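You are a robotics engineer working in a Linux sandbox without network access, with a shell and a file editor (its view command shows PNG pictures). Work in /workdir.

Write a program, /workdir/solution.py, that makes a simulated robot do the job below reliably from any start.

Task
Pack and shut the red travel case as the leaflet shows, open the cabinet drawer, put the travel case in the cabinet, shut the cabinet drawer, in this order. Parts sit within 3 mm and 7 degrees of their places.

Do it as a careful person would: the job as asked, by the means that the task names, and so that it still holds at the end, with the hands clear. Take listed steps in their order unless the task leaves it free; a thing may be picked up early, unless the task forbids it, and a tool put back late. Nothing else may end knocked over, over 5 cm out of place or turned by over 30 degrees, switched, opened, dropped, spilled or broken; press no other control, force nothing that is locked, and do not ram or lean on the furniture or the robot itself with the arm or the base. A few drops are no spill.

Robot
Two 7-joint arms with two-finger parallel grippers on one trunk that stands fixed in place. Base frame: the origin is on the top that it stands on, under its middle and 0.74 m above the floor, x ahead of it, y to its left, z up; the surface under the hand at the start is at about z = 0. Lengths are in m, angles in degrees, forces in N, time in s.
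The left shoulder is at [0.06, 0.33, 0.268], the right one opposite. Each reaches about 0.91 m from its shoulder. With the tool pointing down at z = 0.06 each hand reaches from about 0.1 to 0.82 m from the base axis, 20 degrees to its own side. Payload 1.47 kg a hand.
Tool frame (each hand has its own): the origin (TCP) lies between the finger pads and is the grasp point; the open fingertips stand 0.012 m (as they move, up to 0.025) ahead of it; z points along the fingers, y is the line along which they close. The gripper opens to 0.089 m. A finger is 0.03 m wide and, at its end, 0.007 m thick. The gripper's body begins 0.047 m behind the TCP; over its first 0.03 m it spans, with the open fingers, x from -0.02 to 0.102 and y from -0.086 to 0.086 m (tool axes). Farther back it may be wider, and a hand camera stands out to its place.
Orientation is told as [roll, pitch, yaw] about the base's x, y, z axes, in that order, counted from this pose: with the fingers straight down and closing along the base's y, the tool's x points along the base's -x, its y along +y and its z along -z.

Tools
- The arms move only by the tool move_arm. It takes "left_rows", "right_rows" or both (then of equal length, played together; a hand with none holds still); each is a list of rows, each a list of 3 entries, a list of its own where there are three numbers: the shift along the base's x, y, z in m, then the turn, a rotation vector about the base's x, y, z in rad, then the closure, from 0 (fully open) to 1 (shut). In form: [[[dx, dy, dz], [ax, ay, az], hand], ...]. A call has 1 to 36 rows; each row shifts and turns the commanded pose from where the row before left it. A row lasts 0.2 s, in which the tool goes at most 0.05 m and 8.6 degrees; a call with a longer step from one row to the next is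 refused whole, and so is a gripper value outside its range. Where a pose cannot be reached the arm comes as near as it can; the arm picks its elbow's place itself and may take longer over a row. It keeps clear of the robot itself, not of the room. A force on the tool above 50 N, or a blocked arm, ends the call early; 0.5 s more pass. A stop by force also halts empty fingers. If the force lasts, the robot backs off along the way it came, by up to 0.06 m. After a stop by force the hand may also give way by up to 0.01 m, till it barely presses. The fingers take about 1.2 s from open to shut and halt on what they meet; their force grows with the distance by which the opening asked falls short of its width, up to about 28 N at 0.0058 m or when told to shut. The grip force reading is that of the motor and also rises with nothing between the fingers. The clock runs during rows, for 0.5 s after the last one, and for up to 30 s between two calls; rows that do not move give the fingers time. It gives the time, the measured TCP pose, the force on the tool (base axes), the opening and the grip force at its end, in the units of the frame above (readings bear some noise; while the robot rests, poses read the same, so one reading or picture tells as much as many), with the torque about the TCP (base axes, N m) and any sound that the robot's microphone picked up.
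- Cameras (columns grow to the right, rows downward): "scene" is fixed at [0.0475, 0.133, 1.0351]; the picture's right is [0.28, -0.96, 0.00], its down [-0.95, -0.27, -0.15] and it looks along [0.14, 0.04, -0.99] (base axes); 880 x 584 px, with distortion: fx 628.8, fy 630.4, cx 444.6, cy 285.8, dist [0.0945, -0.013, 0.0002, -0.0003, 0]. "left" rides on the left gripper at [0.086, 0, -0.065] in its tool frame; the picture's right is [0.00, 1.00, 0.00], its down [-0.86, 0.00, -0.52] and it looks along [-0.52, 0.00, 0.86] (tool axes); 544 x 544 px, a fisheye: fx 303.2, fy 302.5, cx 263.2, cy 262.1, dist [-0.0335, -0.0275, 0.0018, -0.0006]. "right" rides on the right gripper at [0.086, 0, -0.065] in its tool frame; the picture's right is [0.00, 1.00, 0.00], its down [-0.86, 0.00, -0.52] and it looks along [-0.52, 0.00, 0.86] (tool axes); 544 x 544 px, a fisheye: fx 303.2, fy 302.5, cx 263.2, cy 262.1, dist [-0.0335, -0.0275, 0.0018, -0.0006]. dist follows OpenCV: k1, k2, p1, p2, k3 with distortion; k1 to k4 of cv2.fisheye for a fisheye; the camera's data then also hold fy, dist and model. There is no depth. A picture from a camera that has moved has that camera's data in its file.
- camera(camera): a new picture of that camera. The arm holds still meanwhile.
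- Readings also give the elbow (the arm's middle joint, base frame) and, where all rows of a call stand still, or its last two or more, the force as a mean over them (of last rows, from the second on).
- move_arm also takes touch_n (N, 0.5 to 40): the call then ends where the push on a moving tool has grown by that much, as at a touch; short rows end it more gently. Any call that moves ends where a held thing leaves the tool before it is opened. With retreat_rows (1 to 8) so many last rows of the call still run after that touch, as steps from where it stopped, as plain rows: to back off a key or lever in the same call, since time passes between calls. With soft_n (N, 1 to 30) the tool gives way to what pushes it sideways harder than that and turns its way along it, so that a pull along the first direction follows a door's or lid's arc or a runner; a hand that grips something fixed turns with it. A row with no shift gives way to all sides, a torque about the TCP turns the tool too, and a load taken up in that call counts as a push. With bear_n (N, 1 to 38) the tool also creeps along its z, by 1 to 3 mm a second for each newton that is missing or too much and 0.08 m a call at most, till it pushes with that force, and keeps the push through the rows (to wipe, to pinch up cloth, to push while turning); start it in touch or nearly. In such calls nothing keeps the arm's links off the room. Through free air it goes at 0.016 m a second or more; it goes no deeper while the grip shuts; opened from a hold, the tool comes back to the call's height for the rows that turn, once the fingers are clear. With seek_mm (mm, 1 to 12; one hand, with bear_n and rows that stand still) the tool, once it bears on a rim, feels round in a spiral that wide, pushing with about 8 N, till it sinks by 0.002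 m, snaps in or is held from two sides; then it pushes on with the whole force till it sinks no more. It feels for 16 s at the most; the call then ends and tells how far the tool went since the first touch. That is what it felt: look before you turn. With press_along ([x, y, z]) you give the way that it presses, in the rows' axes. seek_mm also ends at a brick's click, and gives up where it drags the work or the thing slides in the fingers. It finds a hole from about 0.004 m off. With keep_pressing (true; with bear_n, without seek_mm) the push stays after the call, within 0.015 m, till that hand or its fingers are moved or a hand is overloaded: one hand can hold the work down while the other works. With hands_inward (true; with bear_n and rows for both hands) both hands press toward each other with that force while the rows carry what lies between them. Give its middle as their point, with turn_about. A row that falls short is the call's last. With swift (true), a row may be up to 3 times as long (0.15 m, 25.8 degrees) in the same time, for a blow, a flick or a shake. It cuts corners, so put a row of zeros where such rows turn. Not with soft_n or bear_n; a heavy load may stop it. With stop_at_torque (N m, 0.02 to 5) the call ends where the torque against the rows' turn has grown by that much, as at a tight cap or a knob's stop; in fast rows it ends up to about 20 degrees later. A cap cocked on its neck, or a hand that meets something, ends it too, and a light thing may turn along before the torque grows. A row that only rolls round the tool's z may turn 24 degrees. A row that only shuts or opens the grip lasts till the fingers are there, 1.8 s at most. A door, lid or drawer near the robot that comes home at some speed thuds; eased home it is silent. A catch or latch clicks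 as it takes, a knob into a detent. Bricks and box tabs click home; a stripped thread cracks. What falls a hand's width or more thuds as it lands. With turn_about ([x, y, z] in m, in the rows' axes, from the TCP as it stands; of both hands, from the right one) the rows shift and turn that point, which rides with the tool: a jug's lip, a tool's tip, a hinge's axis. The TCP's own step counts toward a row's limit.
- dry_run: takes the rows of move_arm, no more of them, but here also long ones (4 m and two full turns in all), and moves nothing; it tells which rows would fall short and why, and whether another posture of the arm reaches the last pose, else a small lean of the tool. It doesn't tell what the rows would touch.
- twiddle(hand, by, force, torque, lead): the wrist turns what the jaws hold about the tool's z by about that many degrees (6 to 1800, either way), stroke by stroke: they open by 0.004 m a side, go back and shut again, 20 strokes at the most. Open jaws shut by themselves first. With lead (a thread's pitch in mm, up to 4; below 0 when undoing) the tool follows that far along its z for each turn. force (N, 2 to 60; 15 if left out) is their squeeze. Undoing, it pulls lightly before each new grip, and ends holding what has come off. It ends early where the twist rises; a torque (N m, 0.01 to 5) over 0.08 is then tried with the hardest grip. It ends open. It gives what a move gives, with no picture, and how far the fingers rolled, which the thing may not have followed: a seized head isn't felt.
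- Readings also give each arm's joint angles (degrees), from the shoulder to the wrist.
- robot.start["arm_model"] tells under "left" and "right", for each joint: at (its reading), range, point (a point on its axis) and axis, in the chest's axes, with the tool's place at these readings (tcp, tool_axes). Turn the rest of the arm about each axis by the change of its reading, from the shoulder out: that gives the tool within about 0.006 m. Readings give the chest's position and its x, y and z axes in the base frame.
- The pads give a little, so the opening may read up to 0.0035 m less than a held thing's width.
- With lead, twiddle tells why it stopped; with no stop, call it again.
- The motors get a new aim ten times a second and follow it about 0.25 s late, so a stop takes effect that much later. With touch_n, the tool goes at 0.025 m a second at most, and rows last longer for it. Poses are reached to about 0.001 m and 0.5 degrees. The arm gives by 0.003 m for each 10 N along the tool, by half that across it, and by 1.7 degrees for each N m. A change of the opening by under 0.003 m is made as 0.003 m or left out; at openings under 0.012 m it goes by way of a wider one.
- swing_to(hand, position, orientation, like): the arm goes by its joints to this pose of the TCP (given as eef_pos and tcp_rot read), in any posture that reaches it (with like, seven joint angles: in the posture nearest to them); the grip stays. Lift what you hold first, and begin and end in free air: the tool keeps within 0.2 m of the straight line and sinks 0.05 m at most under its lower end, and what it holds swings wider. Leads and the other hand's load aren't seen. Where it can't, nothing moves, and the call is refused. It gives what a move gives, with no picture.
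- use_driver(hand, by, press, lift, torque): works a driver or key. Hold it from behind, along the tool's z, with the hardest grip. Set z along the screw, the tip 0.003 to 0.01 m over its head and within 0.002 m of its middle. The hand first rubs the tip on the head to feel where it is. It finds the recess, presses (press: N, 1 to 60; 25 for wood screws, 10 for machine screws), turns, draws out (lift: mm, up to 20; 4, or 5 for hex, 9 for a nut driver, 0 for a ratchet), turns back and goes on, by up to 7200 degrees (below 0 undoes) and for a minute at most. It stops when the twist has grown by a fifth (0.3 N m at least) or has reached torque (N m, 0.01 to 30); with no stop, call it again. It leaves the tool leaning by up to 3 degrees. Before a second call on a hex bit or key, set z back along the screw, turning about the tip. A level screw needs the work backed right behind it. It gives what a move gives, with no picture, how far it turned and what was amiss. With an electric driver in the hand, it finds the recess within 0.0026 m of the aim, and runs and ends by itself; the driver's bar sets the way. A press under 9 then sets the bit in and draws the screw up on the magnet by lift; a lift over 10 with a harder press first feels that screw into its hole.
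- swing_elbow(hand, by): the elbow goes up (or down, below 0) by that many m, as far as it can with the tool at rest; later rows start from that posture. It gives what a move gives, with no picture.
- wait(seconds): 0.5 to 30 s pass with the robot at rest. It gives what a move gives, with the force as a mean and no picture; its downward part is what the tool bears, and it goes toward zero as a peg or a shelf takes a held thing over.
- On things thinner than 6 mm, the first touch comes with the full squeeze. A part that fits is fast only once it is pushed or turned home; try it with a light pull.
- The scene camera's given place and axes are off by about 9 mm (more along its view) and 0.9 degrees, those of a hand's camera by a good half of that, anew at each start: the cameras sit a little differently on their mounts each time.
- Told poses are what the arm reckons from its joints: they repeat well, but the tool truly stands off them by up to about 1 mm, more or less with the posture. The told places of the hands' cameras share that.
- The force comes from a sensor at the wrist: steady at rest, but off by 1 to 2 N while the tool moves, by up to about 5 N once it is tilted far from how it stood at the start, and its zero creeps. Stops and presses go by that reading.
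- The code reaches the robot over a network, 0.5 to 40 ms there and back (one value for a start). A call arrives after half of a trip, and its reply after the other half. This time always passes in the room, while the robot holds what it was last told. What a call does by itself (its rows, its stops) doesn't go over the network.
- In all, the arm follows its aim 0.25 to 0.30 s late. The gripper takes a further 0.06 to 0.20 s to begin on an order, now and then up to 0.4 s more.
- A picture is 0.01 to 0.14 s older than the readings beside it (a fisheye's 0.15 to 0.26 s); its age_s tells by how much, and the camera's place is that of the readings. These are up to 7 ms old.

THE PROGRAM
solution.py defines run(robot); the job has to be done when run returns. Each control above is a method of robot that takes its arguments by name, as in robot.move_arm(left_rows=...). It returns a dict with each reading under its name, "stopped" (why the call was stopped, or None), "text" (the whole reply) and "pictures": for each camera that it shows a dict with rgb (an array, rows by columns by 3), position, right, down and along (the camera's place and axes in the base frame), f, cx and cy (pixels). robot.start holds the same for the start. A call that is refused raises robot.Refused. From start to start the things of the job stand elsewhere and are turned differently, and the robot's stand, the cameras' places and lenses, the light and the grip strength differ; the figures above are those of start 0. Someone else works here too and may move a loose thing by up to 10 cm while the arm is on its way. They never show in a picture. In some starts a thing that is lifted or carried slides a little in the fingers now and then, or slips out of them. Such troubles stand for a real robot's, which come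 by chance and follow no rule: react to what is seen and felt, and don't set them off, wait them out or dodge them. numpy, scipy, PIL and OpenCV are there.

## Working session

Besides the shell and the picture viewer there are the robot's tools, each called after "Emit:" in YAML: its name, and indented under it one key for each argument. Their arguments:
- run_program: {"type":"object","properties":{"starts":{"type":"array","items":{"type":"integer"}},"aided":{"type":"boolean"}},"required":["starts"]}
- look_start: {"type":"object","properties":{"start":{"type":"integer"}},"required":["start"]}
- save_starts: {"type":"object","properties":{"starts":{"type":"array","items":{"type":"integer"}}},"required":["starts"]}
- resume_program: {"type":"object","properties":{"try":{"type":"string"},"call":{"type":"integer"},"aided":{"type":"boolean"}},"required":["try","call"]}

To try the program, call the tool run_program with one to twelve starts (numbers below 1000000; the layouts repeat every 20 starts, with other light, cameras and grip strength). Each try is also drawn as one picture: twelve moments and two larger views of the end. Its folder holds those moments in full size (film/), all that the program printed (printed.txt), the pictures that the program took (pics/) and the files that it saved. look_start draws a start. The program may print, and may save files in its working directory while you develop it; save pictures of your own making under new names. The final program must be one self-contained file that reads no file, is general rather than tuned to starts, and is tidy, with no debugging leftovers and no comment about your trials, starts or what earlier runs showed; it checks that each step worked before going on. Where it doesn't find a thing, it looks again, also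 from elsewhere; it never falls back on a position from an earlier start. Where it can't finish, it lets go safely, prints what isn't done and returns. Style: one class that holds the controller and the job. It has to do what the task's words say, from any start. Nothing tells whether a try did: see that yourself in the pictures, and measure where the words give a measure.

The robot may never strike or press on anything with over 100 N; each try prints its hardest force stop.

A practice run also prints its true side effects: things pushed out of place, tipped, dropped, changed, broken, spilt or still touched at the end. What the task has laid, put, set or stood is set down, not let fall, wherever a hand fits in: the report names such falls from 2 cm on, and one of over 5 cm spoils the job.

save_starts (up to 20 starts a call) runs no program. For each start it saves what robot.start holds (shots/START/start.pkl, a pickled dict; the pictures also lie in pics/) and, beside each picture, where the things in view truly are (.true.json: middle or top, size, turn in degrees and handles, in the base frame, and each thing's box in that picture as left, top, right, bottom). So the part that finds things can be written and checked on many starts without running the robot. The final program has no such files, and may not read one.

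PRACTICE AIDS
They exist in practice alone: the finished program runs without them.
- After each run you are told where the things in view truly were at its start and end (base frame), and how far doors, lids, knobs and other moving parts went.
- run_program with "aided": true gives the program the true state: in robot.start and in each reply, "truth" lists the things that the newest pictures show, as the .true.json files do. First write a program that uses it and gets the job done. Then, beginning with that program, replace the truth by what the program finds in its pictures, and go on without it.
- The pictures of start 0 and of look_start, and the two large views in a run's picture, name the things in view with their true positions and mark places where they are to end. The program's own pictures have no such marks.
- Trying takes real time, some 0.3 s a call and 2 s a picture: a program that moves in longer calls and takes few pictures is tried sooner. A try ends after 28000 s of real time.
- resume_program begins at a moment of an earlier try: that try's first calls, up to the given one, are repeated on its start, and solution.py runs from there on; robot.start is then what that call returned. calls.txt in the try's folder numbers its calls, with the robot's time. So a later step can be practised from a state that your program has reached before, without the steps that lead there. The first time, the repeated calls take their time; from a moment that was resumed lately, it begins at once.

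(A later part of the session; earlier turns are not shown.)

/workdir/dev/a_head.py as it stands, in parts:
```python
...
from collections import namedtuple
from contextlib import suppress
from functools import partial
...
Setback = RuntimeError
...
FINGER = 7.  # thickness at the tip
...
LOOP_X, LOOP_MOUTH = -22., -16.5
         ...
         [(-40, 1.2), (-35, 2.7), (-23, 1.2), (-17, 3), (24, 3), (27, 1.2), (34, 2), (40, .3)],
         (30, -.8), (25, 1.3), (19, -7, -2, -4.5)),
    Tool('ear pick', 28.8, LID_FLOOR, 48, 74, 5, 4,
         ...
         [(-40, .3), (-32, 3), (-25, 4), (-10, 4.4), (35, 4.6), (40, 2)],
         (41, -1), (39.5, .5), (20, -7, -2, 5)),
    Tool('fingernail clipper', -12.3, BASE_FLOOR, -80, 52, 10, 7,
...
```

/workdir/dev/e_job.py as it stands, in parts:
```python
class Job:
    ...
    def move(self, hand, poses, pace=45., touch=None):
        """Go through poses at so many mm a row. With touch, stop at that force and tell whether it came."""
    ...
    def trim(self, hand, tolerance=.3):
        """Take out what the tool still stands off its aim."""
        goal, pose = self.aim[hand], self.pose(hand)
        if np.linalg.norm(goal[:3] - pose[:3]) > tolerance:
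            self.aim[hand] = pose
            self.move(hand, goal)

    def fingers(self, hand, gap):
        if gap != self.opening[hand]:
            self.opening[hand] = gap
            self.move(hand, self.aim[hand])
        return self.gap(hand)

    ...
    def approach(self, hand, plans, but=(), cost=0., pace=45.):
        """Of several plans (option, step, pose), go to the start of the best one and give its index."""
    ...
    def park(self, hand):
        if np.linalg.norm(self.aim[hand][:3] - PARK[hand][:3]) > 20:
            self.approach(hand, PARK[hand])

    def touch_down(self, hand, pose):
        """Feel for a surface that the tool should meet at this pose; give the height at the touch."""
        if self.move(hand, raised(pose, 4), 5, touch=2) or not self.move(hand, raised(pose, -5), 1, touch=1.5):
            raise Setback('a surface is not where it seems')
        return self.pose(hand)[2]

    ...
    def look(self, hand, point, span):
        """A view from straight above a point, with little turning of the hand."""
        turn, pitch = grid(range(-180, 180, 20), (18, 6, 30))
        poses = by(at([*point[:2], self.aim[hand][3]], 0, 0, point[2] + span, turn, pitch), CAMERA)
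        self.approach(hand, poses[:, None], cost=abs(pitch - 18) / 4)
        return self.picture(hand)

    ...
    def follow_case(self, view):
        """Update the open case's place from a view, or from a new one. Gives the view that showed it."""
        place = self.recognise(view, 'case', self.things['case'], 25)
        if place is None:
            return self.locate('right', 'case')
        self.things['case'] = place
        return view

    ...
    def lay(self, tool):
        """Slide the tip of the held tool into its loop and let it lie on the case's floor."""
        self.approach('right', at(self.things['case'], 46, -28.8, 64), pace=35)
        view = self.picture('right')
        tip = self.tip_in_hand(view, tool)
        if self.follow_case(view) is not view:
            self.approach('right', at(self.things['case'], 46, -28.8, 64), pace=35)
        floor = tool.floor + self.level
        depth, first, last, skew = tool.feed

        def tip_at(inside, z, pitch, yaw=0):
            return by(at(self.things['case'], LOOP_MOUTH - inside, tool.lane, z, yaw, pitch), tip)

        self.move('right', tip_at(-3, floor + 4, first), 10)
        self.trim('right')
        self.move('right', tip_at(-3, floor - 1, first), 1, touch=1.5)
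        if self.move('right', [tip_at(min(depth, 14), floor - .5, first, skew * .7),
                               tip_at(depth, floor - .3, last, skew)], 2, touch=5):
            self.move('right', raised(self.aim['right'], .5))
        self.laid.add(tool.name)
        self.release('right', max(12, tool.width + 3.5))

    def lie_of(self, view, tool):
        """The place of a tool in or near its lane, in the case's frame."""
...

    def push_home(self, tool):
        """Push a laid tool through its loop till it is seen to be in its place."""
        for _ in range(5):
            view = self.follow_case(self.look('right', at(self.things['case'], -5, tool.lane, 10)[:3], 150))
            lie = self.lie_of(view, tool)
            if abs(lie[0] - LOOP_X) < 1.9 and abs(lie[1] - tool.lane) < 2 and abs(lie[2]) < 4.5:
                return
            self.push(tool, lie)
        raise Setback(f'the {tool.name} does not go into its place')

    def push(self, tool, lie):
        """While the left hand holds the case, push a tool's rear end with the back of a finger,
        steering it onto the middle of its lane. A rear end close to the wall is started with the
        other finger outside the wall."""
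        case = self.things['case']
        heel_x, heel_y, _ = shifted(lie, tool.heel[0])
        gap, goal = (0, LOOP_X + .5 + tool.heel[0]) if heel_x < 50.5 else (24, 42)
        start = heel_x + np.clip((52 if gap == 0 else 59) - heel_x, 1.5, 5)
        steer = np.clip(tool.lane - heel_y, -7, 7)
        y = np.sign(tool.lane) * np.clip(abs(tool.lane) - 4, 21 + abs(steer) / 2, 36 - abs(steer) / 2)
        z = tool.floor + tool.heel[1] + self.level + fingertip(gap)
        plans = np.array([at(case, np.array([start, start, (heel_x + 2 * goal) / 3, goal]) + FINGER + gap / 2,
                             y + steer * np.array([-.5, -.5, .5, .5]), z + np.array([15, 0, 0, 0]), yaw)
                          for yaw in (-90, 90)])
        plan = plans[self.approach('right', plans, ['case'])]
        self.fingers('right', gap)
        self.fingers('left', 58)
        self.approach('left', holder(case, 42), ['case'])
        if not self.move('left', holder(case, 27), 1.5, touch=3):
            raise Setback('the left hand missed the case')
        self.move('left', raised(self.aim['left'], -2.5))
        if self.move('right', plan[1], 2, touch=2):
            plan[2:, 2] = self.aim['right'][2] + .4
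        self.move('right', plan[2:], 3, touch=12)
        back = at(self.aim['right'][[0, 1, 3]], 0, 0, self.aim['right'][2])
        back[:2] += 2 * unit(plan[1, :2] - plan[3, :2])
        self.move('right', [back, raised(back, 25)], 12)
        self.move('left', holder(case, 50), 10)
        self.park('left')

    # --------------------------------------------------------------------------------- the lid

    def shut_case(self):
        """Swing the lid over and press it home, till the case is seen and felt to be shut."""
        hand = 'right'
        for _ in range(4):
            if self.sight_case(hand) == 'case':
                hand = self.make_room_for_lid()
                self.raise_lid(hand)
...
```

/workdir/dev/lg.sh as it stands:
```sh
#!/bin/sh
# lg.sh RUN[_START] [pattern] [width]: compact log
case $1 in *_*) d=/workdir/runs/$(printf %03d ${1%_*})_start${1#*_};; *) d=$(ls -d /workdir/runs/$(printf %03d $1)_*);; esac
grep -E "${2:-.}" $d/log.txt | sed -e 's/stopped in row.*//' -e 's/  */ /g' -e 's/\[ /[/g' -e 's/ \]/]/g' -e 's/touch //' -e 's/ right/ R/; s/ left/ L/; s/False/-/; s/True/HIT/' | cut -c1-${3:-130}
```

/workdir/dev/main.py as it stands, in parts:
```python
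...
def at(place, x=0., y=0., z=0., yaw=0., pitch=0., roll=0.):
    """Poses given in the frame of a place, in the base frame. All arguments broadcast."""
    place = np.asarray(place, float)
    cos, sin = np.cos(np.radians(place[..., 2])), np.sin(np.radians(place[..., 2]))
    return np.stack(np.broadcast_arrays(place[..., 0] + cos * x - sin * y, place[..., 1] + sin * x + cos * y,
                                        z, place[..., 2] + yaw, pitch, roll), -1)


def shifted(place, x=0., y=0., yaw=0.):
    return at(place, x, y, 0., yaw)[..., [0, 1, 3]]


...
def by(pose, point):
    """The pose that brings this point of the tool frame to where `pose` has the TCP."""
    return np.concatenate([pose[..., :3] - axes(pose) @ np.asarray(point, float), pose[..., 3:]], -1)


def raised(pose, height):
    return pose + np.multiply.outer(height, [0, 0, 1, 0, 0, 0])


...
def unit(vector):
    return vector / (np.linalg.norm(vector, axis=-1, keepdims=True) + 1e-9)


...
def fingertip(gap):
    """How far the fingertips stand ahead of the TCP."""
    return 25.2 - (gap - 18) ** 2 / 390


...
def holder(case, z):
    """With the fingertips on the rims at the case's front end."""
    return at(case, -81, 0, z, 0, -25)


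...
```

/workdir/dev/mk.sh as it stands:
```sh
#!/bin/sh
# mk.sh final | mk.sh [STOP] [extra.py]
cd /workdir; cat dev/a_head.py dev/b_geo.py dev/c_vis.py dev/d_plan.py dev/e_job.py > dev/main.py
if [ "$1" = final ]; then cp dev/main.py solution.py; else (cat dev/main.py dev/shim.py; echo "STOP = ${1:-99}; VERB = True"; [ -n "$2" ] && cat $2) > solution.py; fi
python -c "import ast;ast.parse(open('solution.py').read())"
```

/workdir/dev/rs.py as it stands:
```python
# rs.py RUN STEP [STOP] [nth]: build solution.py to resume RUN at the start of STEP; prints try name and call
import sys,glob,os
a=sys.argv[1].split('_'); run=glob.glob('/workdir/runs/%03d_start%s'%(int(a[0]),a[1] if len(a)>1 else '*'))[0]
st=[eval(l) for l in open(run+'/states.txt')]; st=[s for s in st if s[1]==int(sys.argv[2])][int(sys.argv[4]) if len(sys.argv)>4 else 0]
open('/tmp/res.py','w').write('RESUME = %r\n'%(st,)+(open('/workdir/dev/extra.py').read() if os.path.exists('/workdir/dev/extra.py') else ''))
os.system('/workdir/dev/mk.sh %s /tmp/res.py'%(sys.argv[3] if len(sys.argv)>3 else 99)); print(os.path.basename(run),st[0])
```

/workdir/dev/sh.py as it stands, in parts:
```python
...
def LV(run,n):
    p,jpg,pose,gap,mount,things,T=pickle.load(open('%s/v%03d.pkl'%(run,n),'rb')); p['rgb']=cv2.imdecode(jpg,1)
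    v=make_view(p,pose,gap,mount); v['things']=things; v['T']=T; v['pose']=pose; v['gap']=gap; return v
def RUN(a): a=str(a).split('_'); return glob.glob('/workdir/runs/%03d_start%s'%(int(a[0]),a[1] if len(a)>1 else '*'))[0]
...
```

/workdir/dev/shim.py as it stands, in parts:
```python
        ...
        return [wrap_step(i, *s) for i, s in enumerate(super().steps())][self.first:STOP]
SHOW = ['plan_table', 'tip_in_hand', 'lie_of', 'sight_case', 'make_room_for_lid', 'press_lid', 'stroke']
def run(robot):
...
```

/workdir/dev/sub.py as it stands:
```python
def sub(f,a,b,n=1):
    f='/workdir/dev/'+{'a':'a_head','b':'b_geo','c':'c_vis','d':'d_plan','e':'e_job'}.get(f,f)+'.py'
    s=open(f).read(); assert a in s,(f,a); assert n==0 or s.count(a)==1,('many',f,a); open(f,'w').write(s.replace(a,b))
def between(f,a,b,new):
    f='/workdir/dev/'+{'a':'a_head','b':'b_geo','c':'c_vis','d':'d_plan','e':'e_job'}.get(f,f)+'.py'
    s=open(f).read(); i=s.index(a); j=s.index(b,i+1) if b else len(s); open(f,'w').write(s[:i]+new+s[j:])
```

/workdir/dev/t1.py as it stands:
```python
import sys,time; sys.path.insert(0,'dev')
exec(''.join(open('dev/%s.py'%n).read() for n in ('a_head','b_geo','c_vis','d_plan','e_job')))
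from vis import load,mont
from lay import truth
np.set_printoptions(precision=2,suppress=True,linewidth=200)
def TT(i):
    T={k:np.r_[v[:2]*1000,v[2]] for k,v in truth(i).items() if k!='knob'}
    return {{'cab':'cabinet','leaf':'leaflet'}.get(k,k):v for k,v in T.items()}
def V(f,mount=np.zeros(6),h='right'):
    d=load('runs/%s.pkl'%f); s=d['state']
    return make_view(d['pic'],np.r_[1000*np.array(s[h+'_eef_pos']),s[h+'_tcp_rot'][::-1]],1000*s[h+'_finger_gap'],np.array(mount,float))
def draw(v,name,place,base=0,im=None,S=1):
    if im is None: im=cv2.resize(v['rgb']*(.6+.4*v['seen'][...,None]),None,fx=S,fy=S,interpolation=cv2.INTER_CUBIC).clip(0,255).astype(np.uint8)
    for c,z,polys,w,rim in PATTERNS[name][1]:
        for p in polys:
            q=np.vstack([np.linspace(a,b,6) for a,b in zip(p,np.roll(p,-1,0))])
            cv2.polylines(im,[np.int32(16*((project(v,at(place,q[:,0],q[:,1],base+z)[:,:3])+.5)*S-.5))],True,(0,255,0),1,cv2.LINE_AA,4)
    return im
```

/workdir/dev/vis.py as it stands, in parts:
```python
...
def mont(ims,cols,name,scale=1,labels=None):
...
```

Emit:
run_program:
  starts: [0,1,2,3]
  aided: true

```text
start 0: the program ran to its end; ended at 1069 s after 739 calls; force stops 0; side effects: none; picture: runs/036_start0/film.png
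truly, at the start (base frame, m): travel case middle [0.162, 0.135, 0.007], turned 154.0 degrees; knurled cuticle pusher middle [0.143, -0.052, 0.02], turned -118.0 degrees; brass ear pick middle [0.228, -0.097, 0.02], turned -118.0 degrees; pocket nail file middle [0.172, -0.067, 0.02], turned -118.0 degrees; fingernail clipper middle [0.115, -0.037, 0.021], turned -118.0 degrees; slant tweezers middle [0.256, -0.112, 0.021], turned -118.0 degrees; toenail clipper middle [0.2, -0.082, 0.022], turned -118.0 degrees; cabinet drawer middle [0.366, 0.438, 0.034], slid to 0.0 (shut 0.0, open 0.135); manicure leaflet middle [0.57, 0.03, 0.133], turned -88.0 degrees; one drawer cabinet middle [0.394, 0.429, 0.046], turned -108.0 degrees; toenail clipper elastic middle [0.188, 0.139, 0.008], slid to -0.0 (shut 0.0, open 0.004); slant tweezers elastic middle [0.181, 0.124, 0.007], slid to -0.0 (shut 0.0, open 0.004); fingernail clipper elastic middle [0.174, 0.11, 0.007], slid to -0.0 (shut 0.0, open 0.004); pocket nail file elastic middle [0.163, 0.088, 0.009], slid to -0.0 (shut 0.0, open 0.004); brass ear pick elastic middle [0.156, 0.073, 0.009], slid to -0.0 (shut 0.0, open 0.004); knurled cuticle pusher elastic middle [0.149, 0.058, 0.009], slid to -0.0 (shut 0.0, open 0.004)
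truly, at the end (base frame, m): travel case middle [0.294, 0.11, 0.007], turned -130.0 degrees; knurled cuticle pusher middle [0.365, 0.078, 0.009], turned -134.0 degrees; brass ear pick middle [0.351, 0.089, 0.009], turned -130.0 degrees; pocket nail file middle [0.31, 0.062, 0.009], turned -127.0 degrees; fingernail clipper middle [0.175, -0.037, 0.021], turned -118.0 degrees; slant tweezers middle [0.316, -0.112, 0.021], turned -118.0 degrees; toenail clipper middle [0.259, -0.082, 0.022], turned -118.0 degrees; cabinet drawer middle [0.366, 0.438, 0.034], slid to 0.0 (shut 0.0, open 0.135); travel case lid middle [0.338, 0.073, 0.004], turned to 180.0 degrees (shut 0.0, open 180.0); pocket nail file elastic middle [0.34, 0.1, 0.009], slid to -0.0 (shut 0.0, open 0.004); brass ear pick elastic middle [0.353, 0.09, 0.009], slid to 0.0003 (shut 0.0, open 0.004); knurled cuticle pusher elastic middle [0.365, 0.079, 0.009], slid to 0.0003 (shut 0.0, open 0.004); fingernail clipper elastic middle [0.321, 0.116, 0.007], slid to -0.0 (shut 0.0, open 0.004); slant tweezers elastic middle [0.309, 0.126, 0.007], slid to -0.0 (shut 0.0, open 0.004); toenail clipper elastic middle [0.296, 0.137, 0.008], slid to -0.0 (shut 0.0, open 0.004); tool rest middle [0.245, -0.074, 0.009], turned -118.0 degrees
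truly, parts that move: cabinet drawer slides from 0 (shut) to 135 (open) mm: 0 at the start, 0 to 0 on the way, 0 at the end; toenail clipper elastic slides from 0 (shut) to 4 (open) mm: -0 at the start, -0 to -0 on the way, -0 at the end; slant tweezers elastic slides from 0 (shut) to 4 (open) mm: -0 at the start, -0 to -0 on the way, -0 at the end; fingernail clipper elastic slides from 0 (shut) to 4 (open) mm: -0 at the start, -0 to -0 on the way, -0 at the end; pocket nail file elastic slides from 0 (shut) to 4 (open) mm: -0 at the start, -0 to -0 on the way, -0 at the end; brass ear pick elastic slides from 0 (shut) to 4 (open) mm: -0 at the start, -0 to 0.3 on the way, 0.3 at the end; knurled cuticle pusher elastic slides from 0 (shut) to 4 (open) mm: -0 at the start, -0 to 0.3 on the way, 0.3 at the end; travel case lid turns from 0 (shut) to 180 (open) degrees: 180 at the start, 180 to 181 on the way, 180 at the end
pack the ear pick: the ear pick does not go into its place
pack the nail file: the nail file does not go into its place
pack the nail file: the nail file does not go into its place
pack the nail file: the nail file does not go into its place
pack the nail file: the nail file does not go into its place
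Not done: pack the nail file, pack the fingernail clipper, pack the toenail clipper, pack the tweezers, shut the case, clear the drawer's way, open the drawer, put the case in the drawer, shut the drawer, tidy up

start 1: the program ran to its end; ended at 1293 s after 876 calls; force stops 0; side effects: none; picture: runs/036_start1/film.png
truly, at the start (base frame, m): travel case middle [0.329, -0.061, 0.007], turned -35.0 degrees; knurled cuticle pusher middle [0.241, -0.252, 0.02], turned -59.0 degrees; brass ear pick middle [0.323, -0.203, 0.02], turned -59.0 degrees; pocket nail file middle [0.268, -0.235, 0.02], turned -59.0 degrees; fingernail clipper middle [0.213, -0.268, 0.021], turned -59.0 degrees; slant tweezers middle [0.351, -0.186, 0.021], turned -59.0 degrees; toenail clipper middle [0.296, -0.219, 0.022], turned -59.0 degrees; cabinet drawer middle [0.328, 0.252, 0.034], slid to 0.0 (shut 0.0, open 0.135); one drawer cabinet middle [0.356, 0.257, 0.046], turned -81.0 degrees; knurled cuticle pusher elastic middle [0.353, 0.013, 0.009], slid to -0.0 (shut 0.0, open 0.004); brass ear pick elastic middle [0.343, -0.001, 0.009], slid to -0.0 (shut 0.0, open 0.004); travel case lid middle [0.361, -0.013, 0.004], turned to 180.0 degrees (shut 0.0, open 180.0); pocket nail file elastic middle [0.334, -0.014, 0.009], slid to -0.0 (shut 0.0, open 0.004); tool rest middle [0.282, -0.227, 0.009], turned -59.0 degrees; toenail clipper elastic middle [0.302, -0.061, 0.008], slid to -0.0 (shut 0.0, open 0.004); manicure leaflet middle [0.589, -0.24, 0.133], turned -81.0 degrees
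truly, at the end (base frame, m): travel case middle [0.349, 0.002, 0.007], turned -140.0 degrees; knurled cuticle pusher middle [0.413, -0.042, 0.009], turned -143.0 degrees; brass ear pick middle [0.401, -0.029, 0.009], turned -140.0 degrees; pocket nail file middle [0.392, -0.018, 0.009], turned -138.0 degrees; fingernail clipper middle [0.374, 0.002, 0.008], turned -140.0 degrees; slant tweezers middle [0.372, -0.184, 0.021], turned -39.0 degrees; toenail clipper middle [0.331, -0.234, 0.022], turned -39.0 degrees; cabinet drawer middle [0.328, 0.252, 0.034], slid to 0.0 (shut 0.0, open 0.135); fingernail clipper elastic middle [0.377, 0.003, 0.008], slid to 0.0002 (shut 0.0, open 0.004); slant tweezers elastic middle [0.367, 0.015, 0.007], slid to -0.0 (shut 0.0, open 0.004); toenail clipper elastic middle [0.356, 0.028, 0.008], slid to -0.0 (shut 0.0, open 0.004); pocket nail file elastic middle [0.392, -0.016, 0.009], slid to 0.0003 (shut 0.0, open 0.004); travel case lid middle [0.386, -0.042, 0.004], turned to 180.0 degrees (shut 0.0, open 180.0); brass ear pick elastic middle [0.403, -0.028, 0.009], slid to 0.0003 (shut 0.0, open 0.004); knurled cuticle pusher elastic middle [0.414, -0.041, 0.009], slid to 0.0003 (shut 0.0, open 0.004); tool rest middle [0.321, -0.246, 0.009], turned -39.0 degrees
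truly, parts that move: cabinet drawer slides from 0 (shut) to 135 (open) mm: 0 at the start, 0 to 0 on the way, 0 at the end; knurled cuticle pusher elastic slides from 0 (shut) to 4 (open) mm: -0 at the start, -0 to 0.3 on the way, 0.3 at the end; brass ear pick elastic slides from 0 (shut) to 4 (open) mm: -0 at the start, -0 to 0.3 on the way, 0.3 at the end; travel case lid turns from 0 (shut) to 180 (open) degrees: 180 at the start, 180 to 181 on the way, 180 at the end; pocket nail file elastic slides from 0 (shut) to 4 (open) mm: -0 at the start, -0 to 0.3 on the way, 0.3 at the end; toenail clipper elastic slides from 0 (shut) to 4 (open) mm: -0 at the start, -0 to -0 on the way, -0 at the end; slant tweezers elastic slides from 0 (shut) to 4 (open) mm: -0 at the start, -0 to -0 on the way, -0 at the end; fingernail clipper elastic slides from 0 (shut) to 4 (open) mm: -0 at the start, -0 to 0.2 on the way, 0.2 at the end
pack the nail file: the nail file does not go into its place
pack the fingernail clipper: the fingernail clipper does not go into its place
pack the fingernail clipper: the fingernail clipper does not go into its place
pack the fingernail clipper: the fingernail clipper does not go into its place
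pack the fingernail clipper: the fingernail clipper does not go into its place
Not done: pack the fingernail clipper, pack the toenail clipper, pack the tweezers, shut the case, clear the drawer's way, open the drawer, put the case in the drawer, shut the drawer, tidy up

start 2: the program ran to its end; ended at 1125 s after 755 calls; force stops 0; side effects: none; picture: runs/036_start2/film.png
truly, at the start (base frame, m): travel case middle [0.295, 0.043, 0.007], turned 86.0 degrees; knurled cuticle pusher middle [0.264, -0.227, 0.02], turned -81.0 degrees; brass ear pick middle [0.359, -0.212, 0.02], turned -81.0 degrees; pocket nail file middle [0.296, -0.222, 0.02], turned -81.0 degrees; fingernail clipper middle [0.233, -0.232, 0.021], turned -81.0 degrees; slant tweezers middle [0.391, -0.206, 0.021], turned -81.0 degrees; toenail clipper middle [0.327, -0.217, 0.022], turned -81.0 degrees; cabinet drawer middle [0.37, 0.321, 0.034], slid to 0.0 (shut 0.0, open 0.135); one drawer cabinet middle [0.396, 0.309, 0.046], turned -115.0 degrees; manicure leaflet middle [0.611, -0.136, 0.133], turned -90.0 degrees; toenail clipper elastic middle [0.309, 0.02, 0.008], slid to -0.0 (shut 0.0, open 0.004); slant tweezers elastic middle [0.292, 0.021, 0.007], slid to -0.0 (shut 0.0, open 0.004); fingernail clipper elastic middle [0.276, 0.022, 0.007], slid to -0.0 (shut 0.0, open 0.004); tool rest middle [0.312, -0.219, 0.009], turned -81.0 degrees; pocket nail file elastic middle [0.252, 0.024, 0.009], slid to -0.0 (shut 0.0, open 0.004); brass ear pick elastic middle [0.236, 0.025, 0.009], slid to -0.0 (shut 0.0, open 0.004)
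truly, at the end (base frame, m): travel case middle [0.316, 0.024, 0.007], turned -136.0 degrees; knurled cuticle pusher middle [0.384, -0.015, 0.009], turned -141.0 degrees; brass ear pick middle [0.37, -0.004, 0.009], turned -136.0 degrees; pocket nail file middle [0.359, 0.008, 0.009], turned -134.0 degrees; fingernail clipper middle [0.341, 0.025, 0.008], turned -136.0 degrees; slant tweezers middle [0.422, -0.18, 0.021], turned -60.0 degrees; toenail clipper middle [0.366, -0.212, 0.022], turned -60.0 degrees; cabinet drawer middle [0.37, 0.321, 0.034], slid to 0.0 (shut 0.0, open 0.135); fingernail clipper elastic middle [0.343, 0.027, 0.008], slid to 0.0002 (shut 0.0, open 0.004); slant tweezers elastic middle [0.332, 0.038, 0.007], slid to -0.0 (shut 0.0, open 0.004); toenail clipper elastic middle [0.321, 0.05, 0.008], slid to -0.0 (shut 0.0, open 0.004); pocket nail file elastic middle [0.36, 0.009, 0.009], slid to 0.0003 (shut 0.0, open 0.004); travel case lid middle [0.355, -0.018, 0.004], turned to 180.0 degrees (shut 0.0, open 180.0); brass ear pick elastic middle [0.371, -0.003, 0.009], slid to 0.0003 (shut 0.0, open 0.004); knurled cuticle pusher elastic middle [0.383, -0.015, 0.009], slid to 0.0003 (shut 0.0, open 0.004); tool rest middle [0.352, -0.22, 0.009], turned -60.0 degrees
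truly, parts that move: cabinet drawer slides from 0 (shut) to 135 (open) mm: 0 at the start, 0 to 0 on the way, 0 at the end; toenail clipper elastic slides from 0 (shut) to 4 (open) mm: -0 at the start, -0 to -0 on the way, -0 at the end; slant tweezers elastic slides from 0 (shut) to 4 (open) mm: -0 at the start, -0 to -0 on the way, -0 at the end; fingernail clipper elastic slides from 0 (shut) to 4 (open) mm: -0 at the start, -0 to 0.3 on the way, 0.2 at the end; pocket nail file elastic slides from 0 (shut) to 4 (open) mm: -0 at the start, -0 to 0.3 on the way, 0.3 at the end; brass ear pick elastic slides from 0 (shut) to 4 (open) mm: -0 at the start, -0 to 0.3 on the way, 0.3 at the end; knurled cuticle pusher elastic slides from 0 (shut) to 4 (open) mm: -0 at the start, -0 to 0.3 on the way, 0.3 at the end; travel case lid turns from 0 (shut) to 180 (open) degrees: 180 at the start, 180 to 181 on the way, 180 at the end
pack the cuticle pusher: the cuticle pusher does not go into its place
pack the fingernail clipper: the fingernail clipper does not go into its place
pack the fingernail clipper: the fingernail clipper does not go into its place
pack the fingernail clipper: the fingernail clipper does not go into its place
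pack the fingernail clipper: the fingernail clipper does not go into its place
Not done: pack the fingernail clipper, pack the toenail clipper, pack the tweezers, shut the case, clear the drawer's way, open the drawer, put the case in the drawer, shut the drawer, tidy up

start 3: the program ran to its end; ended at 959 s after 679 calls; force stops 0; side effects: none; picture: runs/036_start3/film.png
truly, at the start (base frame, m): travel case middle [0.315, 0.017, 0.007], turned 7.0 degrees; knurled cuticle pusher middle [0.314, -0.146, 0.02], turned -121.0 degrees; brass ear pick middle [0.396, -0.196, 0.02], turned -121.0 degrees; pocket nail file middle [0.341, -0.163, 0.02], turned -121.0 degrees; fingernail clipper middle [0.286, -0.129, 0.021], turned -121.0 degrees; slant tweezers middle [0.423, -0.213, 0.021], turned -121.0 degrees; toenail clipper middle [0.368, -0.179, 0.022], turned -121.0 degrees; cabinet drawer middle [0.47, 0.379, 0.034], slid to 0.0 (shut 0.0, open 0.135); tool rest middle [0.355, -0.171, 0.009], turned -121.0 degrees; manicure leaflet middle [0.603, -0.066, 0.133], turned -94.0 degrees; toenail clipper elastic middle [0.296, -0.001, 0.008], slid to -0.0 (shut 0.0, open 0.004); slant tweezers elastic middle [0.294, 0.016, 0.007], slid to -0.0 (shut 0.0, open 0.004); fingernail clipper elastic middle [0.292, 0.031, 0.007], slid to -0.0 (shut 0.0, open 0.004); pocket nail file elastic middle [0.289, 0.056, 0.009], slid to -0.0 (shut 0.0, open 0.004); travel case lid middle [0.309, 0.075, 0.004], turned to 180.0 degrees (shut 0.0, open 180.0); brass ear pick elastic middle [0.287, 0.072, 0.009], slid to -0.0 (shut 0.0, open 0.004)
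truly, at the end (base frame, m): travel case middle [0.2, 0.145, 0.007], turned -109.0 degrees; knurled cuticle pusher middle [0.278, 0.142, 0.009], turned -113.0 degrees; brass ear pick middle [0.26, 0.145, 0.009], turned -108.0 degrees; pocket nail file middle [0.341, -0.162, 0.02], turned -121.0 degrees; fingernail clipper middle [0.286, -0.129, 0.021], turned -121.0 degrees; slant tweezers middle [0.423, -0.213, 0.021], turned -121.0 degrees; toenail clipper middle [0.368, -0.179, 0.022], turned -121.0 degrees; cabinet drawer middle [0.47, 0.379, 0.034], slid to 0.0 (shut 0.0, open 0.135); cabinet top [0.477, 0.38, 0.023], turned -84.0 degrees; travel case lid middle [0.255, 0.126, 0.004], turned to 180.0 degrees (shut 0.0, open 180.0); brass ear pick elastic middle [0.262, 0.147, 0.009], slid to 0.0003 (shut 0.0, open 0.004); pocket nail file elastic middle [0.246, 0.152, 0.009], slid to -0.0 (shut 0.0, open 0.004); knurled cuticle pusher elastic middle [0.277, 0.142, 0.009], slid to 0.0003 (shut 0.0, open 0.004); fingernail clipper elastic middle [0.223, 0.16, 0.007], slid to -0.0 (shut 0.0, open 0.004); slant tweezers elastic middle [0.208, 0.165, 0.007], slid to -0.0 (shut 0.0, open 0.004); toenail clipper elastic middle [0.192, 0.17, 0.008], slid to -0.0 (shut 0.0, open 0.004)
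truly, parts that move: cabinet drawer slides from 0 (shut) to 135 (open) mm: 0 at the start, 0 to 0 on the way, 0 at the end; toenail clipper elastic slides from 0 (shut) to 4 (open) mm: -0 at the start, -0 to -0 on the way, -0 at the end; slant tweezers elastic slides from 0 (shut) to 4 (open) mm: -0 at the start, -0 to -0 on the way, -0 at the end; fingernail clipper elastic slides from 0 (shut) to 4 (open) mm: -0 at the start, -0 to -0 on the way, -0 at the end; pocket nail file elastic slides from 0 (shut) to 4 (open) mm: -0 at the start, -0 to -0 on the way, -0 at the end; travel case lid turns from 0 (shut) to 180 (open) degrees: 180 at the start, 180 to 181 on the way, 180 at the end; brass ear pick elastic slides from 0 (shut) to 4 (open) mm: -0 at the start, -0 to 0.3 on the way, 0.3 at the end; knurled cuticle pusher elastic slides from 0 (shut) to 4 (open) mm: -0 at the start, -0 to 0.3 on the way, 0.3 at the end
pack the cuticle pusher: the cuticle pusher does not go into its place
pack the ear pick: the ear pick does not go into its place
pack the ear pick: the ear pick does not go into its place
pack the ear pick: the ear pick does not go into its place
pack the ear pick: the ear pick does not go into its place
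Not done: pack the ear pick, pack the nail file, pack the fingernail clipper, pack the toenail clipper, pack the tweezers, shut the case, clear the drawer's way, open the drawer, put the case in the drawer, shut the drawer, tidy up
```

```bash
cd /workdir; cat > dev/pk.sh <<'E'
#!/bin/sh
# pk.sh RUN_START: per tool, the lies seen (true lie in brackets)
/workdir/dev/lg.sh $1 '^==.*pack|true lie|lie_of' | awk '/^==/{printf "\n%s %s:",$5,$6} /true lie/{sub(/.*true lie /,""); t=$0} /lie_of/{sub(/.*\[/,"["); printf " %s", $0; if(t!=""&&T)printf "t%s",t; t=""} END{print ""}' T=$2 | cut -c1-${3:-200}
E
chmod +x dev/pk.sh; for s in 0 1 2 3; do dev/pk.sh 36_$s 0 130| awk '!(s[$1 $2]++>1)'; done
```

```text
cuticle pusher: [6.4 42.1 -5.] [-19.6 45.3 -4.5] [-20.4 45.8 -4.5] [-20.8 45.7 -4.]
ear pick: [2. 28.4 0.] [-19.2 28. 0.] [-20. 28. 0.] [-20. 28. 0.] [-20. 28. 0.]
ear pick: [-20.4 28. 0.]
nail file: [24.4 14.3 3.5] [25.2 14.1 3.5] [25.2 14.1 3.5] [25.2 14.1 3.] [25.2 14.1 3.5]
nail file: [25.2 14.1 3.5] [25.2 14.1 3.5] [25.2 14.1 3.5] [25.2 14.1 3.5] [25.2 14.1 3.5]

cuticle pusher: [14.4 42. -5.] [-17.2 45.8 -3.5] [-19.5 46.1 -3.] [-20.4 45.8 -2.5]
ear pick: [4. 27.6 0.] [-20.4 28. 0.]
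nail file: [8.8 16. 5.] [-19.5 13.1 2.5] [-19.5 13.1 2.5] [-19.5 13.1 2.5] [-19.5 13.1 2.5]
nail file: [-19.5 13.1 2.5] [-19.9 13.2 3.] [-19.9 13.2 3.] [-20.3 13.1 3.]
fingernail clipper: [6.8 -12.3 0.] [-18.8 -12.3 0.] [-18.8 -12.3 0.] [-19.2 -12.7 0.] [-19.2 -12.3 0.]
fingernail clipper: [-19.2 -12.3 0.] [-19.2 -12.3 0.] [-18.8 -12.3 0.] [-19.2 -12.3 0.] [-19.2 -12.3 0.]

cuticle pusher: [18.4 40.4 -6.5] [-18.8 44.9 -5.] [-19.6 45.2 -5.] [-20. 45.2 -5.] [-22.4 45.7 -4.5]
cuticle pusher: [-22.4 45.7 -4.]
ear pick: [5.6 28.8 0.] [-20.4 28.4 0.]
nail file: [11.6 15.5 4.5] [2.7 15.1 3.] [-21.2 12.7 2.5]
fingernail clipper: [8.4 -11.9 0.] [-18.8 -11.9 0.] [-19.2 -11.9 0.] [-19.2 -11.9 0.] [-19.2 -11.9 0.]
fingernail clipper: [-19.2 -11.9 0.] [-19.2 -11.9 0.] [-19.2 -11.9 0.] [-19.2 -11.5 0.] [-20. -11.9 0.]

cuticle pusher: [10. 41.5 -6.5] [-16.8 45.2 -4.] [-19.2 45.7 -4.5] [-20. 45.6 -5.] [-21.2 45.7 -5.]
cuticle pusher: [-21.6 45.8 -4.5] [-22. 45.8 -4.]
ear pick: [2.8 28. 0.] [-19.6 28. 1.] [-19.6 28. 1.] [-19.6 28. 1.] [-19.6 28. 1.]
ear pick: [-19.6 28. 1.] [-19.6 28. 1.] [-19.6 28. 1.] [-19.6 28. 1.] [-19.6 28. 1.]
```

```bash
cd /workdir && for s in 0 1 2 3; do dev/pk.sh 36_$s 1 110| awk '!(s[$1 $2]++>0)'; done; dev/lg.sh 36_0 . | sed -n '/== 7/,$p' | grep -v -E 'elbow|match|pic|fit case|dry' | head -22;  dev/lg.sh 36_1 . | sed -n '/== 8/,$p' | grep -v -E 'elbow|match|pic|fit case|dry' | sed -n 6,22p
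```

```text
cuticle pusher: [6.4 42.1 -5.]t[6.9 41.8 -5.] [-19.6 45.3 -4.5]t[-19.7 45.5 -4.] [-20.4 45.8 -4.5]t[-21.1 45.7
ear pick: [2. 28.4 0.]t[2.2 28.7 0.] [-19.2 28. 0.]t[-19.1 27.7 0.] [-20. 28. 0.]t[-19.1 27.7 0.] [-20. 28. 0.
nail file: [24.4 14.3 3.5]t[26.5 13.8 4.] [25.2 14.1 3.5]t[26.5 13.8 4.] [25.2 14.1 3.5]t[26.5 13.8 4.] [25.2 

cuticle pusher: [14.4 42. -5.]t[13.7 41.5 -5.] [-17.2 45.8 -3.5]t[-18.6 45. -3.] [-19.5 46.1 -3.]t[-20.7 45.5 
ear pick: [4. 27.6 0.]t[4.3 27.2 0.] [-20.4 28. 0.]t[-19.6 27.5 0.]
nail file: [8.8 16. 5.]t[9.6 15.3 4.] [-19.5 13.1 2.5]t[-19.2 12.6 2.] [-19.5 13.1 2.5]t[-20. 13.3 2.] [-19.5 
fingernail clipper: [6.8 -12.3 0.]t[7.1 -13.1 0.] [-18.8 -12.3 0.]t[-19.2 -13.2 1.] [-18.8 -12.3 0.]t[-19.2 -1

cuticle pusher: [18.4 40.4 -6.5]t[17.9 39.6 -7.] [-18.8 44.9 -5.]t[-17.6 44.7 -5.] [-19.6 45.2 -5.]t[-19. 44.6
ear pick: [5.6 28.8 0.]t[6.1 28.8 -1.] [-20.4 28.4 0.]t[-20.1 29. 0.]
nail file: [11.6 15.5 4.5]t[11.2 15.5 4.] [2.7 15.1 3.]t[2.8 13.9 3.] [-21.2 12.7 2.5]t[-21.2 12.1 2.]
fingernail clipper: [8.4 -11.9 0.]t[8.9 -12.9 0.] [-18.8 -11.9 0.]t[-18.7 -12.7 0.] [-19.2 -11.9 0.]t[-18.7 -1

cuticle pusher: [10. 41.5 -6.5]t[9.7 40.7 -6.] [-16.8 45.2 -4.]t[-17.2 45.2 -4.] [-19.2 45.7 -4.5]t[-19.4 45.5
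ear pick: [2.8 28. 0.]t[4.5 27.9 0.] [-19.6 28. 1.]t[-19.9 28.4 1.] [-19.6 28. 1.]t[-19.9 28.4 1.] [-19.6 28. 
== 7 pack the nail file call 344 t=482 real 248
 R - [220.1 -89.5 47.1 -118. 0.1 0.1] off [-0.5 -0.1 -0.] F [0. -0.4 0.] gap 22.8 
 R HIT [220.2 -89.5 43.3 -118. 0.1 0.1] off [-0.4 -0.1 5.2] F [-0.1 -0.4 0.6] gap 22.8 
 R - [214.6 -100.9 42.3 -118. 0.2 0.2] off [0.1 0. 0.] F [-0.1 -0.2 -0.2] gap 22.8 
 closed R [214.6 -100.9 42.2 -118. 0.2 0.2] gap 9.3 grip 27.4 F [-0.3 -0.2 -0.2]
 tip_in_hand nail file [83.4 1.6 24.]
 R HIT [275.5 20.5 42.3 -130.4 -7.2 0.3] off [0.1 0.3 2.5] F [-0.2 -0.4 0.4] gap 9.3 
 R HIT [292.5 31.4 38.2 -125.2 -3.2 -0.2] off [-1.6 0.1 4.8] F [0.1 -0.5 1.2] gap 9.3 
 true lie [26.5 13.8 4.]
 lie_of nail file [24.4 14.3 3.5]
 L HIT [368.6 152.3 31.8 -129.6 -25.3 0.] off [0.4 0.3 4.8] F [0.2 -0.3 1.] gap 57.9 
 R HIT [283.1 8.8 38.6 140.3 -0.2 0.] off [0.6 0.4 6.3] F [-0.4 -0.6 0.9] gap 24.0 
 R - [293.4 28.8 38.8 140.3 -0.3 0.] off [-0.5 -0.4 -0.2] F [-0.2 -0.3 0.] gap 24.3 
 true lie [26.5 13.8 4.]
 lie_of nail file [25.2 14.1 3.5]
 L HIT [369. 152. 31.6 -129.7 -24.8 0.] off [0.5 -0.3 4.6] F [0. -0.5 0.9] gap 57.9 
 R HIT [281.5 8.3 38.7 140.3 -0.1 0.] off [-0.6 0.1 6.4] F [-0.3 -0.4 0.5] gap 24.0 
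 R - [294.4 29.2 39.1 140.3 -0.1 0.] off [0.2 -0.3 0.] F [-0.2 -0.4 0.] gap 24.3 
 true lie [26.5 13.8 4.]
 lie_of nail file [25.2 14.1 3.5]
 L HIT [368.6 152. 31.6 -129.6 -25. -0.1] off [0.2 -0.1 4.6] F [0.2 -0.5 0.5] gap 57.9 
 R HIT [282.1 9. 38.7 140.4 0. 0.1] off [0.2 0.9 6.4] F [-0.4 -0.7 0.6] gap 24.0 
 tip_in_hand fingernail clipper [54.4 -0.4 27.4]
 R HIT [331.5 -32.7 40.8 -139.5 -9.8 0.2] off [-0.9 0.4 0.3] F [0.1 0.2 0.3] gap 10.1 
 R - [338.9 -27.8 40.9 -139.5 -9.8 0.2] off [0.4 0.1 -0.3] F [0. 0.1 -0.4] gap 10.1 
 true lie [7.1 -13.1 0.]
 lie_of fingernail clipper [6.8 -12.3 0.]
 closed R [320.2 -31.3 44.8 130.4 0.1 0.] gap 0.0 grip 20.7 F [0.1 0.1 -0.1]
 L HIT [429.9 34. 33.3 -139.7 -25. 0.1] off [-0.1 -0. 6.3] F [-0.2 0.3 0.4] gap 58.0 
 R - [320.3 -31.1 29.4 130.4 0.1 0.] off [-0.2 0.1 -0.8] F [0.3 0.2 0.1] gap 0.0 
 R - [346. -10.2 29.7 130.4 0.1 0.] off [0.1 -0.5 -0.5] F [0.2 0.1 -0.3] gap 0.0 
 true lie [-19.2 -13.2 1.]
 lie_of fingernail clipper [-18.8 -12.3 0.]
 L HIT [430.3 33.9 33.2 -139.7 -25. -0.1] off [0.2 -0.4 6.2] F [-0.4 0.7 1.] gap 58.0 
 R - [339.5 -14.5 31.1 130.1 0.1 0.] off [-0.5 -0.2 0.9] F [0.3 -0.1 -0.2] gap 0.0 
 R - [345.2 -10.1 30.8 130.1 0.1 0.] off [-0.7 -0.7 0.6] F [0.1 0. -0.2] gap 0.0 
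 true lie [-19.2 -13.2 0.]
 lie_of fingernail clipper [-18.8 -12.3 0.]
 L HIT [429.5 34.1 32.9 -140. -25. 0.] off [-0.8 0.3 5.9] F [-0.2 0.1 0.1] gap 58.0 
```

```bash
cd /workdir && for s in 0 1 2 3; do dev/lg.sh 36_$s . | grep -A6 tip_in_hand | grep -E 'tip_in|^ R ' | sed -e 's/ R \(HIT\|-\) \[[^]]*\] off/\1/; s/gap.*//; s/tip_in_hand//' | paste - - - | cut -c1-150; done; dev/lg.sh 36_0 'pic|tip_in' | grep -B1 -A1 "nail file"
```

```text
  cuticle pusher [71.6 1.2 24.7]	- [0.3 0.3 0.3] F [-0.2 -0.2 1.4] 	- [-0. 0.3 0.9] F [0. 0. 0.3] 
  ear pick [75.3 1.2 23.8]	HIT [0.2 0.2 0.6] F [0.1 -0.2 0.1] 	- [-0.8 0. 0.1] F [0.2 -0.3 0.] 
  nail file [83.4 1.6 24.]	HIT [0.1 0.3 2.5] F [-0.2 -0.4 0.4] 	HIT [-1.6 0.1 4.8] F [0.1 -0.5 1.2] 
  cuticle pusher [75.2 -0.8 25.1]	- [0.6 0.3 -0.2] F [-0.3 0.2 -0.2] 	- [0.5 -0. 0.5] F [-0.3 0.1 -0.2] 
  ear pick [75.3 -0.8 23.5]	- [-0.2 0.6 0.3] F [-0.2 0.2 -0.1] 	- [-0.6 0.3 0.3] F [-0.3 0.2 -0.2] 
  nail file [77. -0.8 24.1]	HIT [-0.1 0.4 0.8] F [0. 0.2 0.4] 	- [0.2 0.1 0.3] F [-0.4 0.4 0.7] 
  fingernail clipper [54.4 -0.4 27.4]	HIT [-0.9 0.4 0.3] F [0.1 0.2 0.3] 	- [0.4 0.1 -0.3] F [0. 0.1 -0.4] 
  cuticle pusher [77.2 1.6 24.6]	HIT [-0.7 0.1 0.3] F [0. 0.2 0.7] 	- [0.4 -0.4 -0.2] F [0.2 0.4 0.8] 
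  ear pick [77.3 1.6 23.3]	HIT [0.1 -0.2 0.2] F [0.5 0.2 0.9] 	- [0.2 -0.5 -0.6] F [-0.1 0.7 0.6] 
  nail file [80.6 1.2 23.9]	HIT [-0. 1.2 0.9] F [0. 0.7 1.9] 	- [-1. -0.8 -0.4] F [0.4 1. 1.3] 
  fingernail clipper [58.4 1.6 27.5]	HIT [0.1 0.2 0.5] F [0.5 0.9 2.3] 	- [-0.3 -0.9 0.1] F [0.7 0.8 0.9] 
  cuticle pusher [69.6 -0.8 24.6]	HIT [-0.5 0. 1.3] F [0.1 0.6 -0.5] 	- [-0.1 -0.3 0.7] F [0.2 0.2 -0.3] 
  ear pick [77.7 -0.8 23.2]	HIT [-0.4 0.2 0.7] F [-0.2 0.4 0.] 	- [-0.2 0.5 0.3] F [0.2 0.4 0.] 
 pic 37 R [259. 60.9 63.5 -129.9 -0.1 0.1] j [60 10 2 134 0 35 13] t=501
 tip_in_hand nail file [83.4 1.6 24.]
 pic 38 R [271.9 38.5 71.3 -145. 17.9 0.1] j [59 2 0 149 -32 13 54] t=517
```

```bash
cd /workdir && cat > dev/inh.py <<'E'
# inh.py RUN_START... : in-hand pictures with their match
exec(open('/workdir/dev/sh.py').read().split("if __name__")[0])
import re
ims=[]
for r in sys.argv[1:]:
    run=RUN(r); L=open(run+'/log.txt').read(); marks=[eval(l) for l in open(run+'/marks.txt')]
    for n in re.findall(r'pic (\d+) [^\n]*\n[^\n]*\n *tip_in_hand',L):
        n=int(n); v=LV(run,n); S=1.6; im=cv2.resize(v['rgb'],None,fx=S,fy=S,interpolation=cv2.INTER_CUBIC); raw=im.copy()
        m=[m for m in marks if m[0]==n][0]; draw(v,m[1],np.array(m[2]),m[3],im,S)
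        c=np.s_[int(110*S):int(380*S),int(245*S):int(285*S)]
        ims.append(np.hstack([raw[c],im[c]]))
mont(ims,13,'/workdir/v/a.png')
E
python dev/inh.py 36_0 36_1 36_2 36_3
```

```text
(no output)
```

View /workdir/v/a.png

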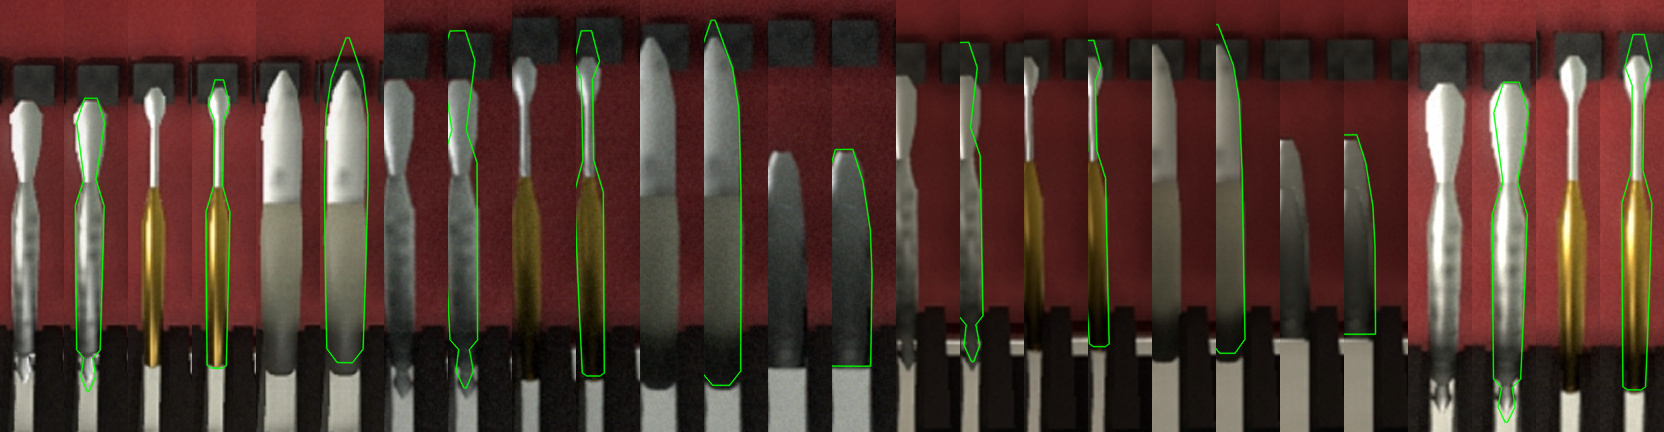

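```bash
cd /workdir && python - <<'E'
exec(open('dev/sub.py').read())
sub('a',"(25, 1.3)","(24, 1.3)")
sub('a',"(20, -7, -2, 5)","(20, -7.5, -2.5, 5)")
sub('e',"at(self.things['case'], 46, -28.8, 64)","at(self.things['case'], 68, -28.8, 64)",0)
between('e',"        def tip_at(","        self.laid.add(",'''        def tip_at(inside, z, pitch=first, yaw=.7 * skew):
            return by(at(self.things['case'], LOOP_MOUTH - inside, tool.lane, z, yaw, pitch), tip)

        self.move('right', tip_at(-3, floor + 4), 10)
        self.trim('right')
        self.move('right', tip_at(-3, floor - 1), 1, touch=1.5)
        if self.move('right', [tip_at(min(depth, 14), floor - .5), tip_at(depth, floor - .3, last, skew)], 2, touch=5):
            self.move('right', raised(self.aim['right'], .5))
''')
between('e',"    def push_home(","    # --------------------------------------------------------------------------------- the lid",'''    def push_home(self, tool):
        """Push a laid tool through its loop till it is seen to be in its place."""
        goal = LOOP_X - 1.7 + tool.heel[0]
        for count in range(7):
            view = self.follow_case(self.look('right', at(self.things['case'], -5, tool.lane, 10)[:3], 150))
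            lie = self.lie_of(view, tool)
            left = lie[0] - LOOP_X
            if abs(left) < 1.3 + .15 * count and abs(lie[1] - tool.lane) < 2 and abs(lie[2]) < 5.5:
                return
            if count and abs(left) < 6:
                goal -= .8 * left
            if left < 0 or lie[0] + tool.length / 2 > 58:
                self.drag(tool, lie, -min(left - 1, 15))
            else:
                self.push(tool, lie, goal)
        raise Setback(f'the {tool.name} does not go into its place')

    @contextmanager
    def case_held(self):
        case = self.things['case']
        self.fingers('left', 58)
        self.approach('left', holder(case, 42), ['case'])
        if not self.move('left', holder(case, 27), 1.5, touch=3):
            raise Setback('the left hand missed the case')
        self.move('left', raised(self.aim['left'], -2.5))
        yield
        self.move('left', holder(case, 50), 10)
        self.park('left')

    def push(self, tool, lie, goal):
        """Push a tool's rear end to a goal with the back of a finger, steering it onto the middle
        of its lane. A rear end close to the wall is started with the other finger outside the wall."""
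        heel_x, heel_y, _ = shifted(lie, tool.heel[0])
        gap, goal = (0, goal) if heel_x < 50.5 else (24, 42)
        start = heel_x + np.clip((52 if gap == 0 else 59) - heel_x, 1.5, 5)
        steer = np.clip(1.45 * (tool.lane - heel_y), -9, 9)
        y = np.sign(tool.lane) * np.clip(abs(tool.lane) - 4, 21 + abs(steer) / 2, 36 - abs(steer) / 2)
        z = tool.floor + tool.heel[1] + self.level + fingertip(gap)
        xs = np.array([start, start, heel_x, (heel_x + 3 * goal) / 4, goal]) + FINGER + gap / 2
        plans = np.array([at(self.things['case'], xs, y + steer * np.array([-.5, -.5, -.5, .5, .5]),
                             z + np.array([15, 0, 0, 0, 0]), yaw) for yaw in (-90, 90)])
        plan = plans[self.approach('right', plans, ['case'])]
        self.fingers('right', gap)
        with self.case_held():
            if self.move('right', plan[1], 2, touch=2):
                plan[2:, 2] = self.aim['right'][2] + .4
            self.move('right', plan[2:], 3, touch=12)
            back = self.aim['right'] + 2 * unit(plan[1] - plan[2])
            self.move('right', [back, raised(back, 25)], 12)

    def drag(self, tool, lie, way):
        """Slide a tool along its lane with the fingertips pressed on its back."""
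        x = min(lie[0] + tool.length / 2 - 22, 45) if way < 0 else 2
        y = np.sign(tool.lane) * np.clip(abs(lie[1] + (x - lie[0]) * np.tan(np.radians(lie[2]))), 13, 44.5)
        z = tool.floor + tool.height + self.level + fingertip(0)
        plans = np.array([at(self.things['case'], x + np.array([0, 0, way]), y, z + np.array([15, 0, 0]), yaw)
                          for yaw in (180, 0)])
        plan = plans[self.approach('right', plans, ['case'], np.array([0, 20]))]
        self.fingers('right', 0)
        with self.case_held():
            plan[1:, 2] = self.touch_down('right', plan[1]) - 1.5
            self.move('right', plan[1:], 2)
            self.move('right', raised(plan[2], 25), 12)

''')
sub('a',"from contextlib import suppress","from contextlib import contextmanager, suppress")
sub('shim',"SHOW = [","SHOW = ['drag', ")
E
python dev/rs.py 36_0 7 99 1
```

```text
036_start0 461
```

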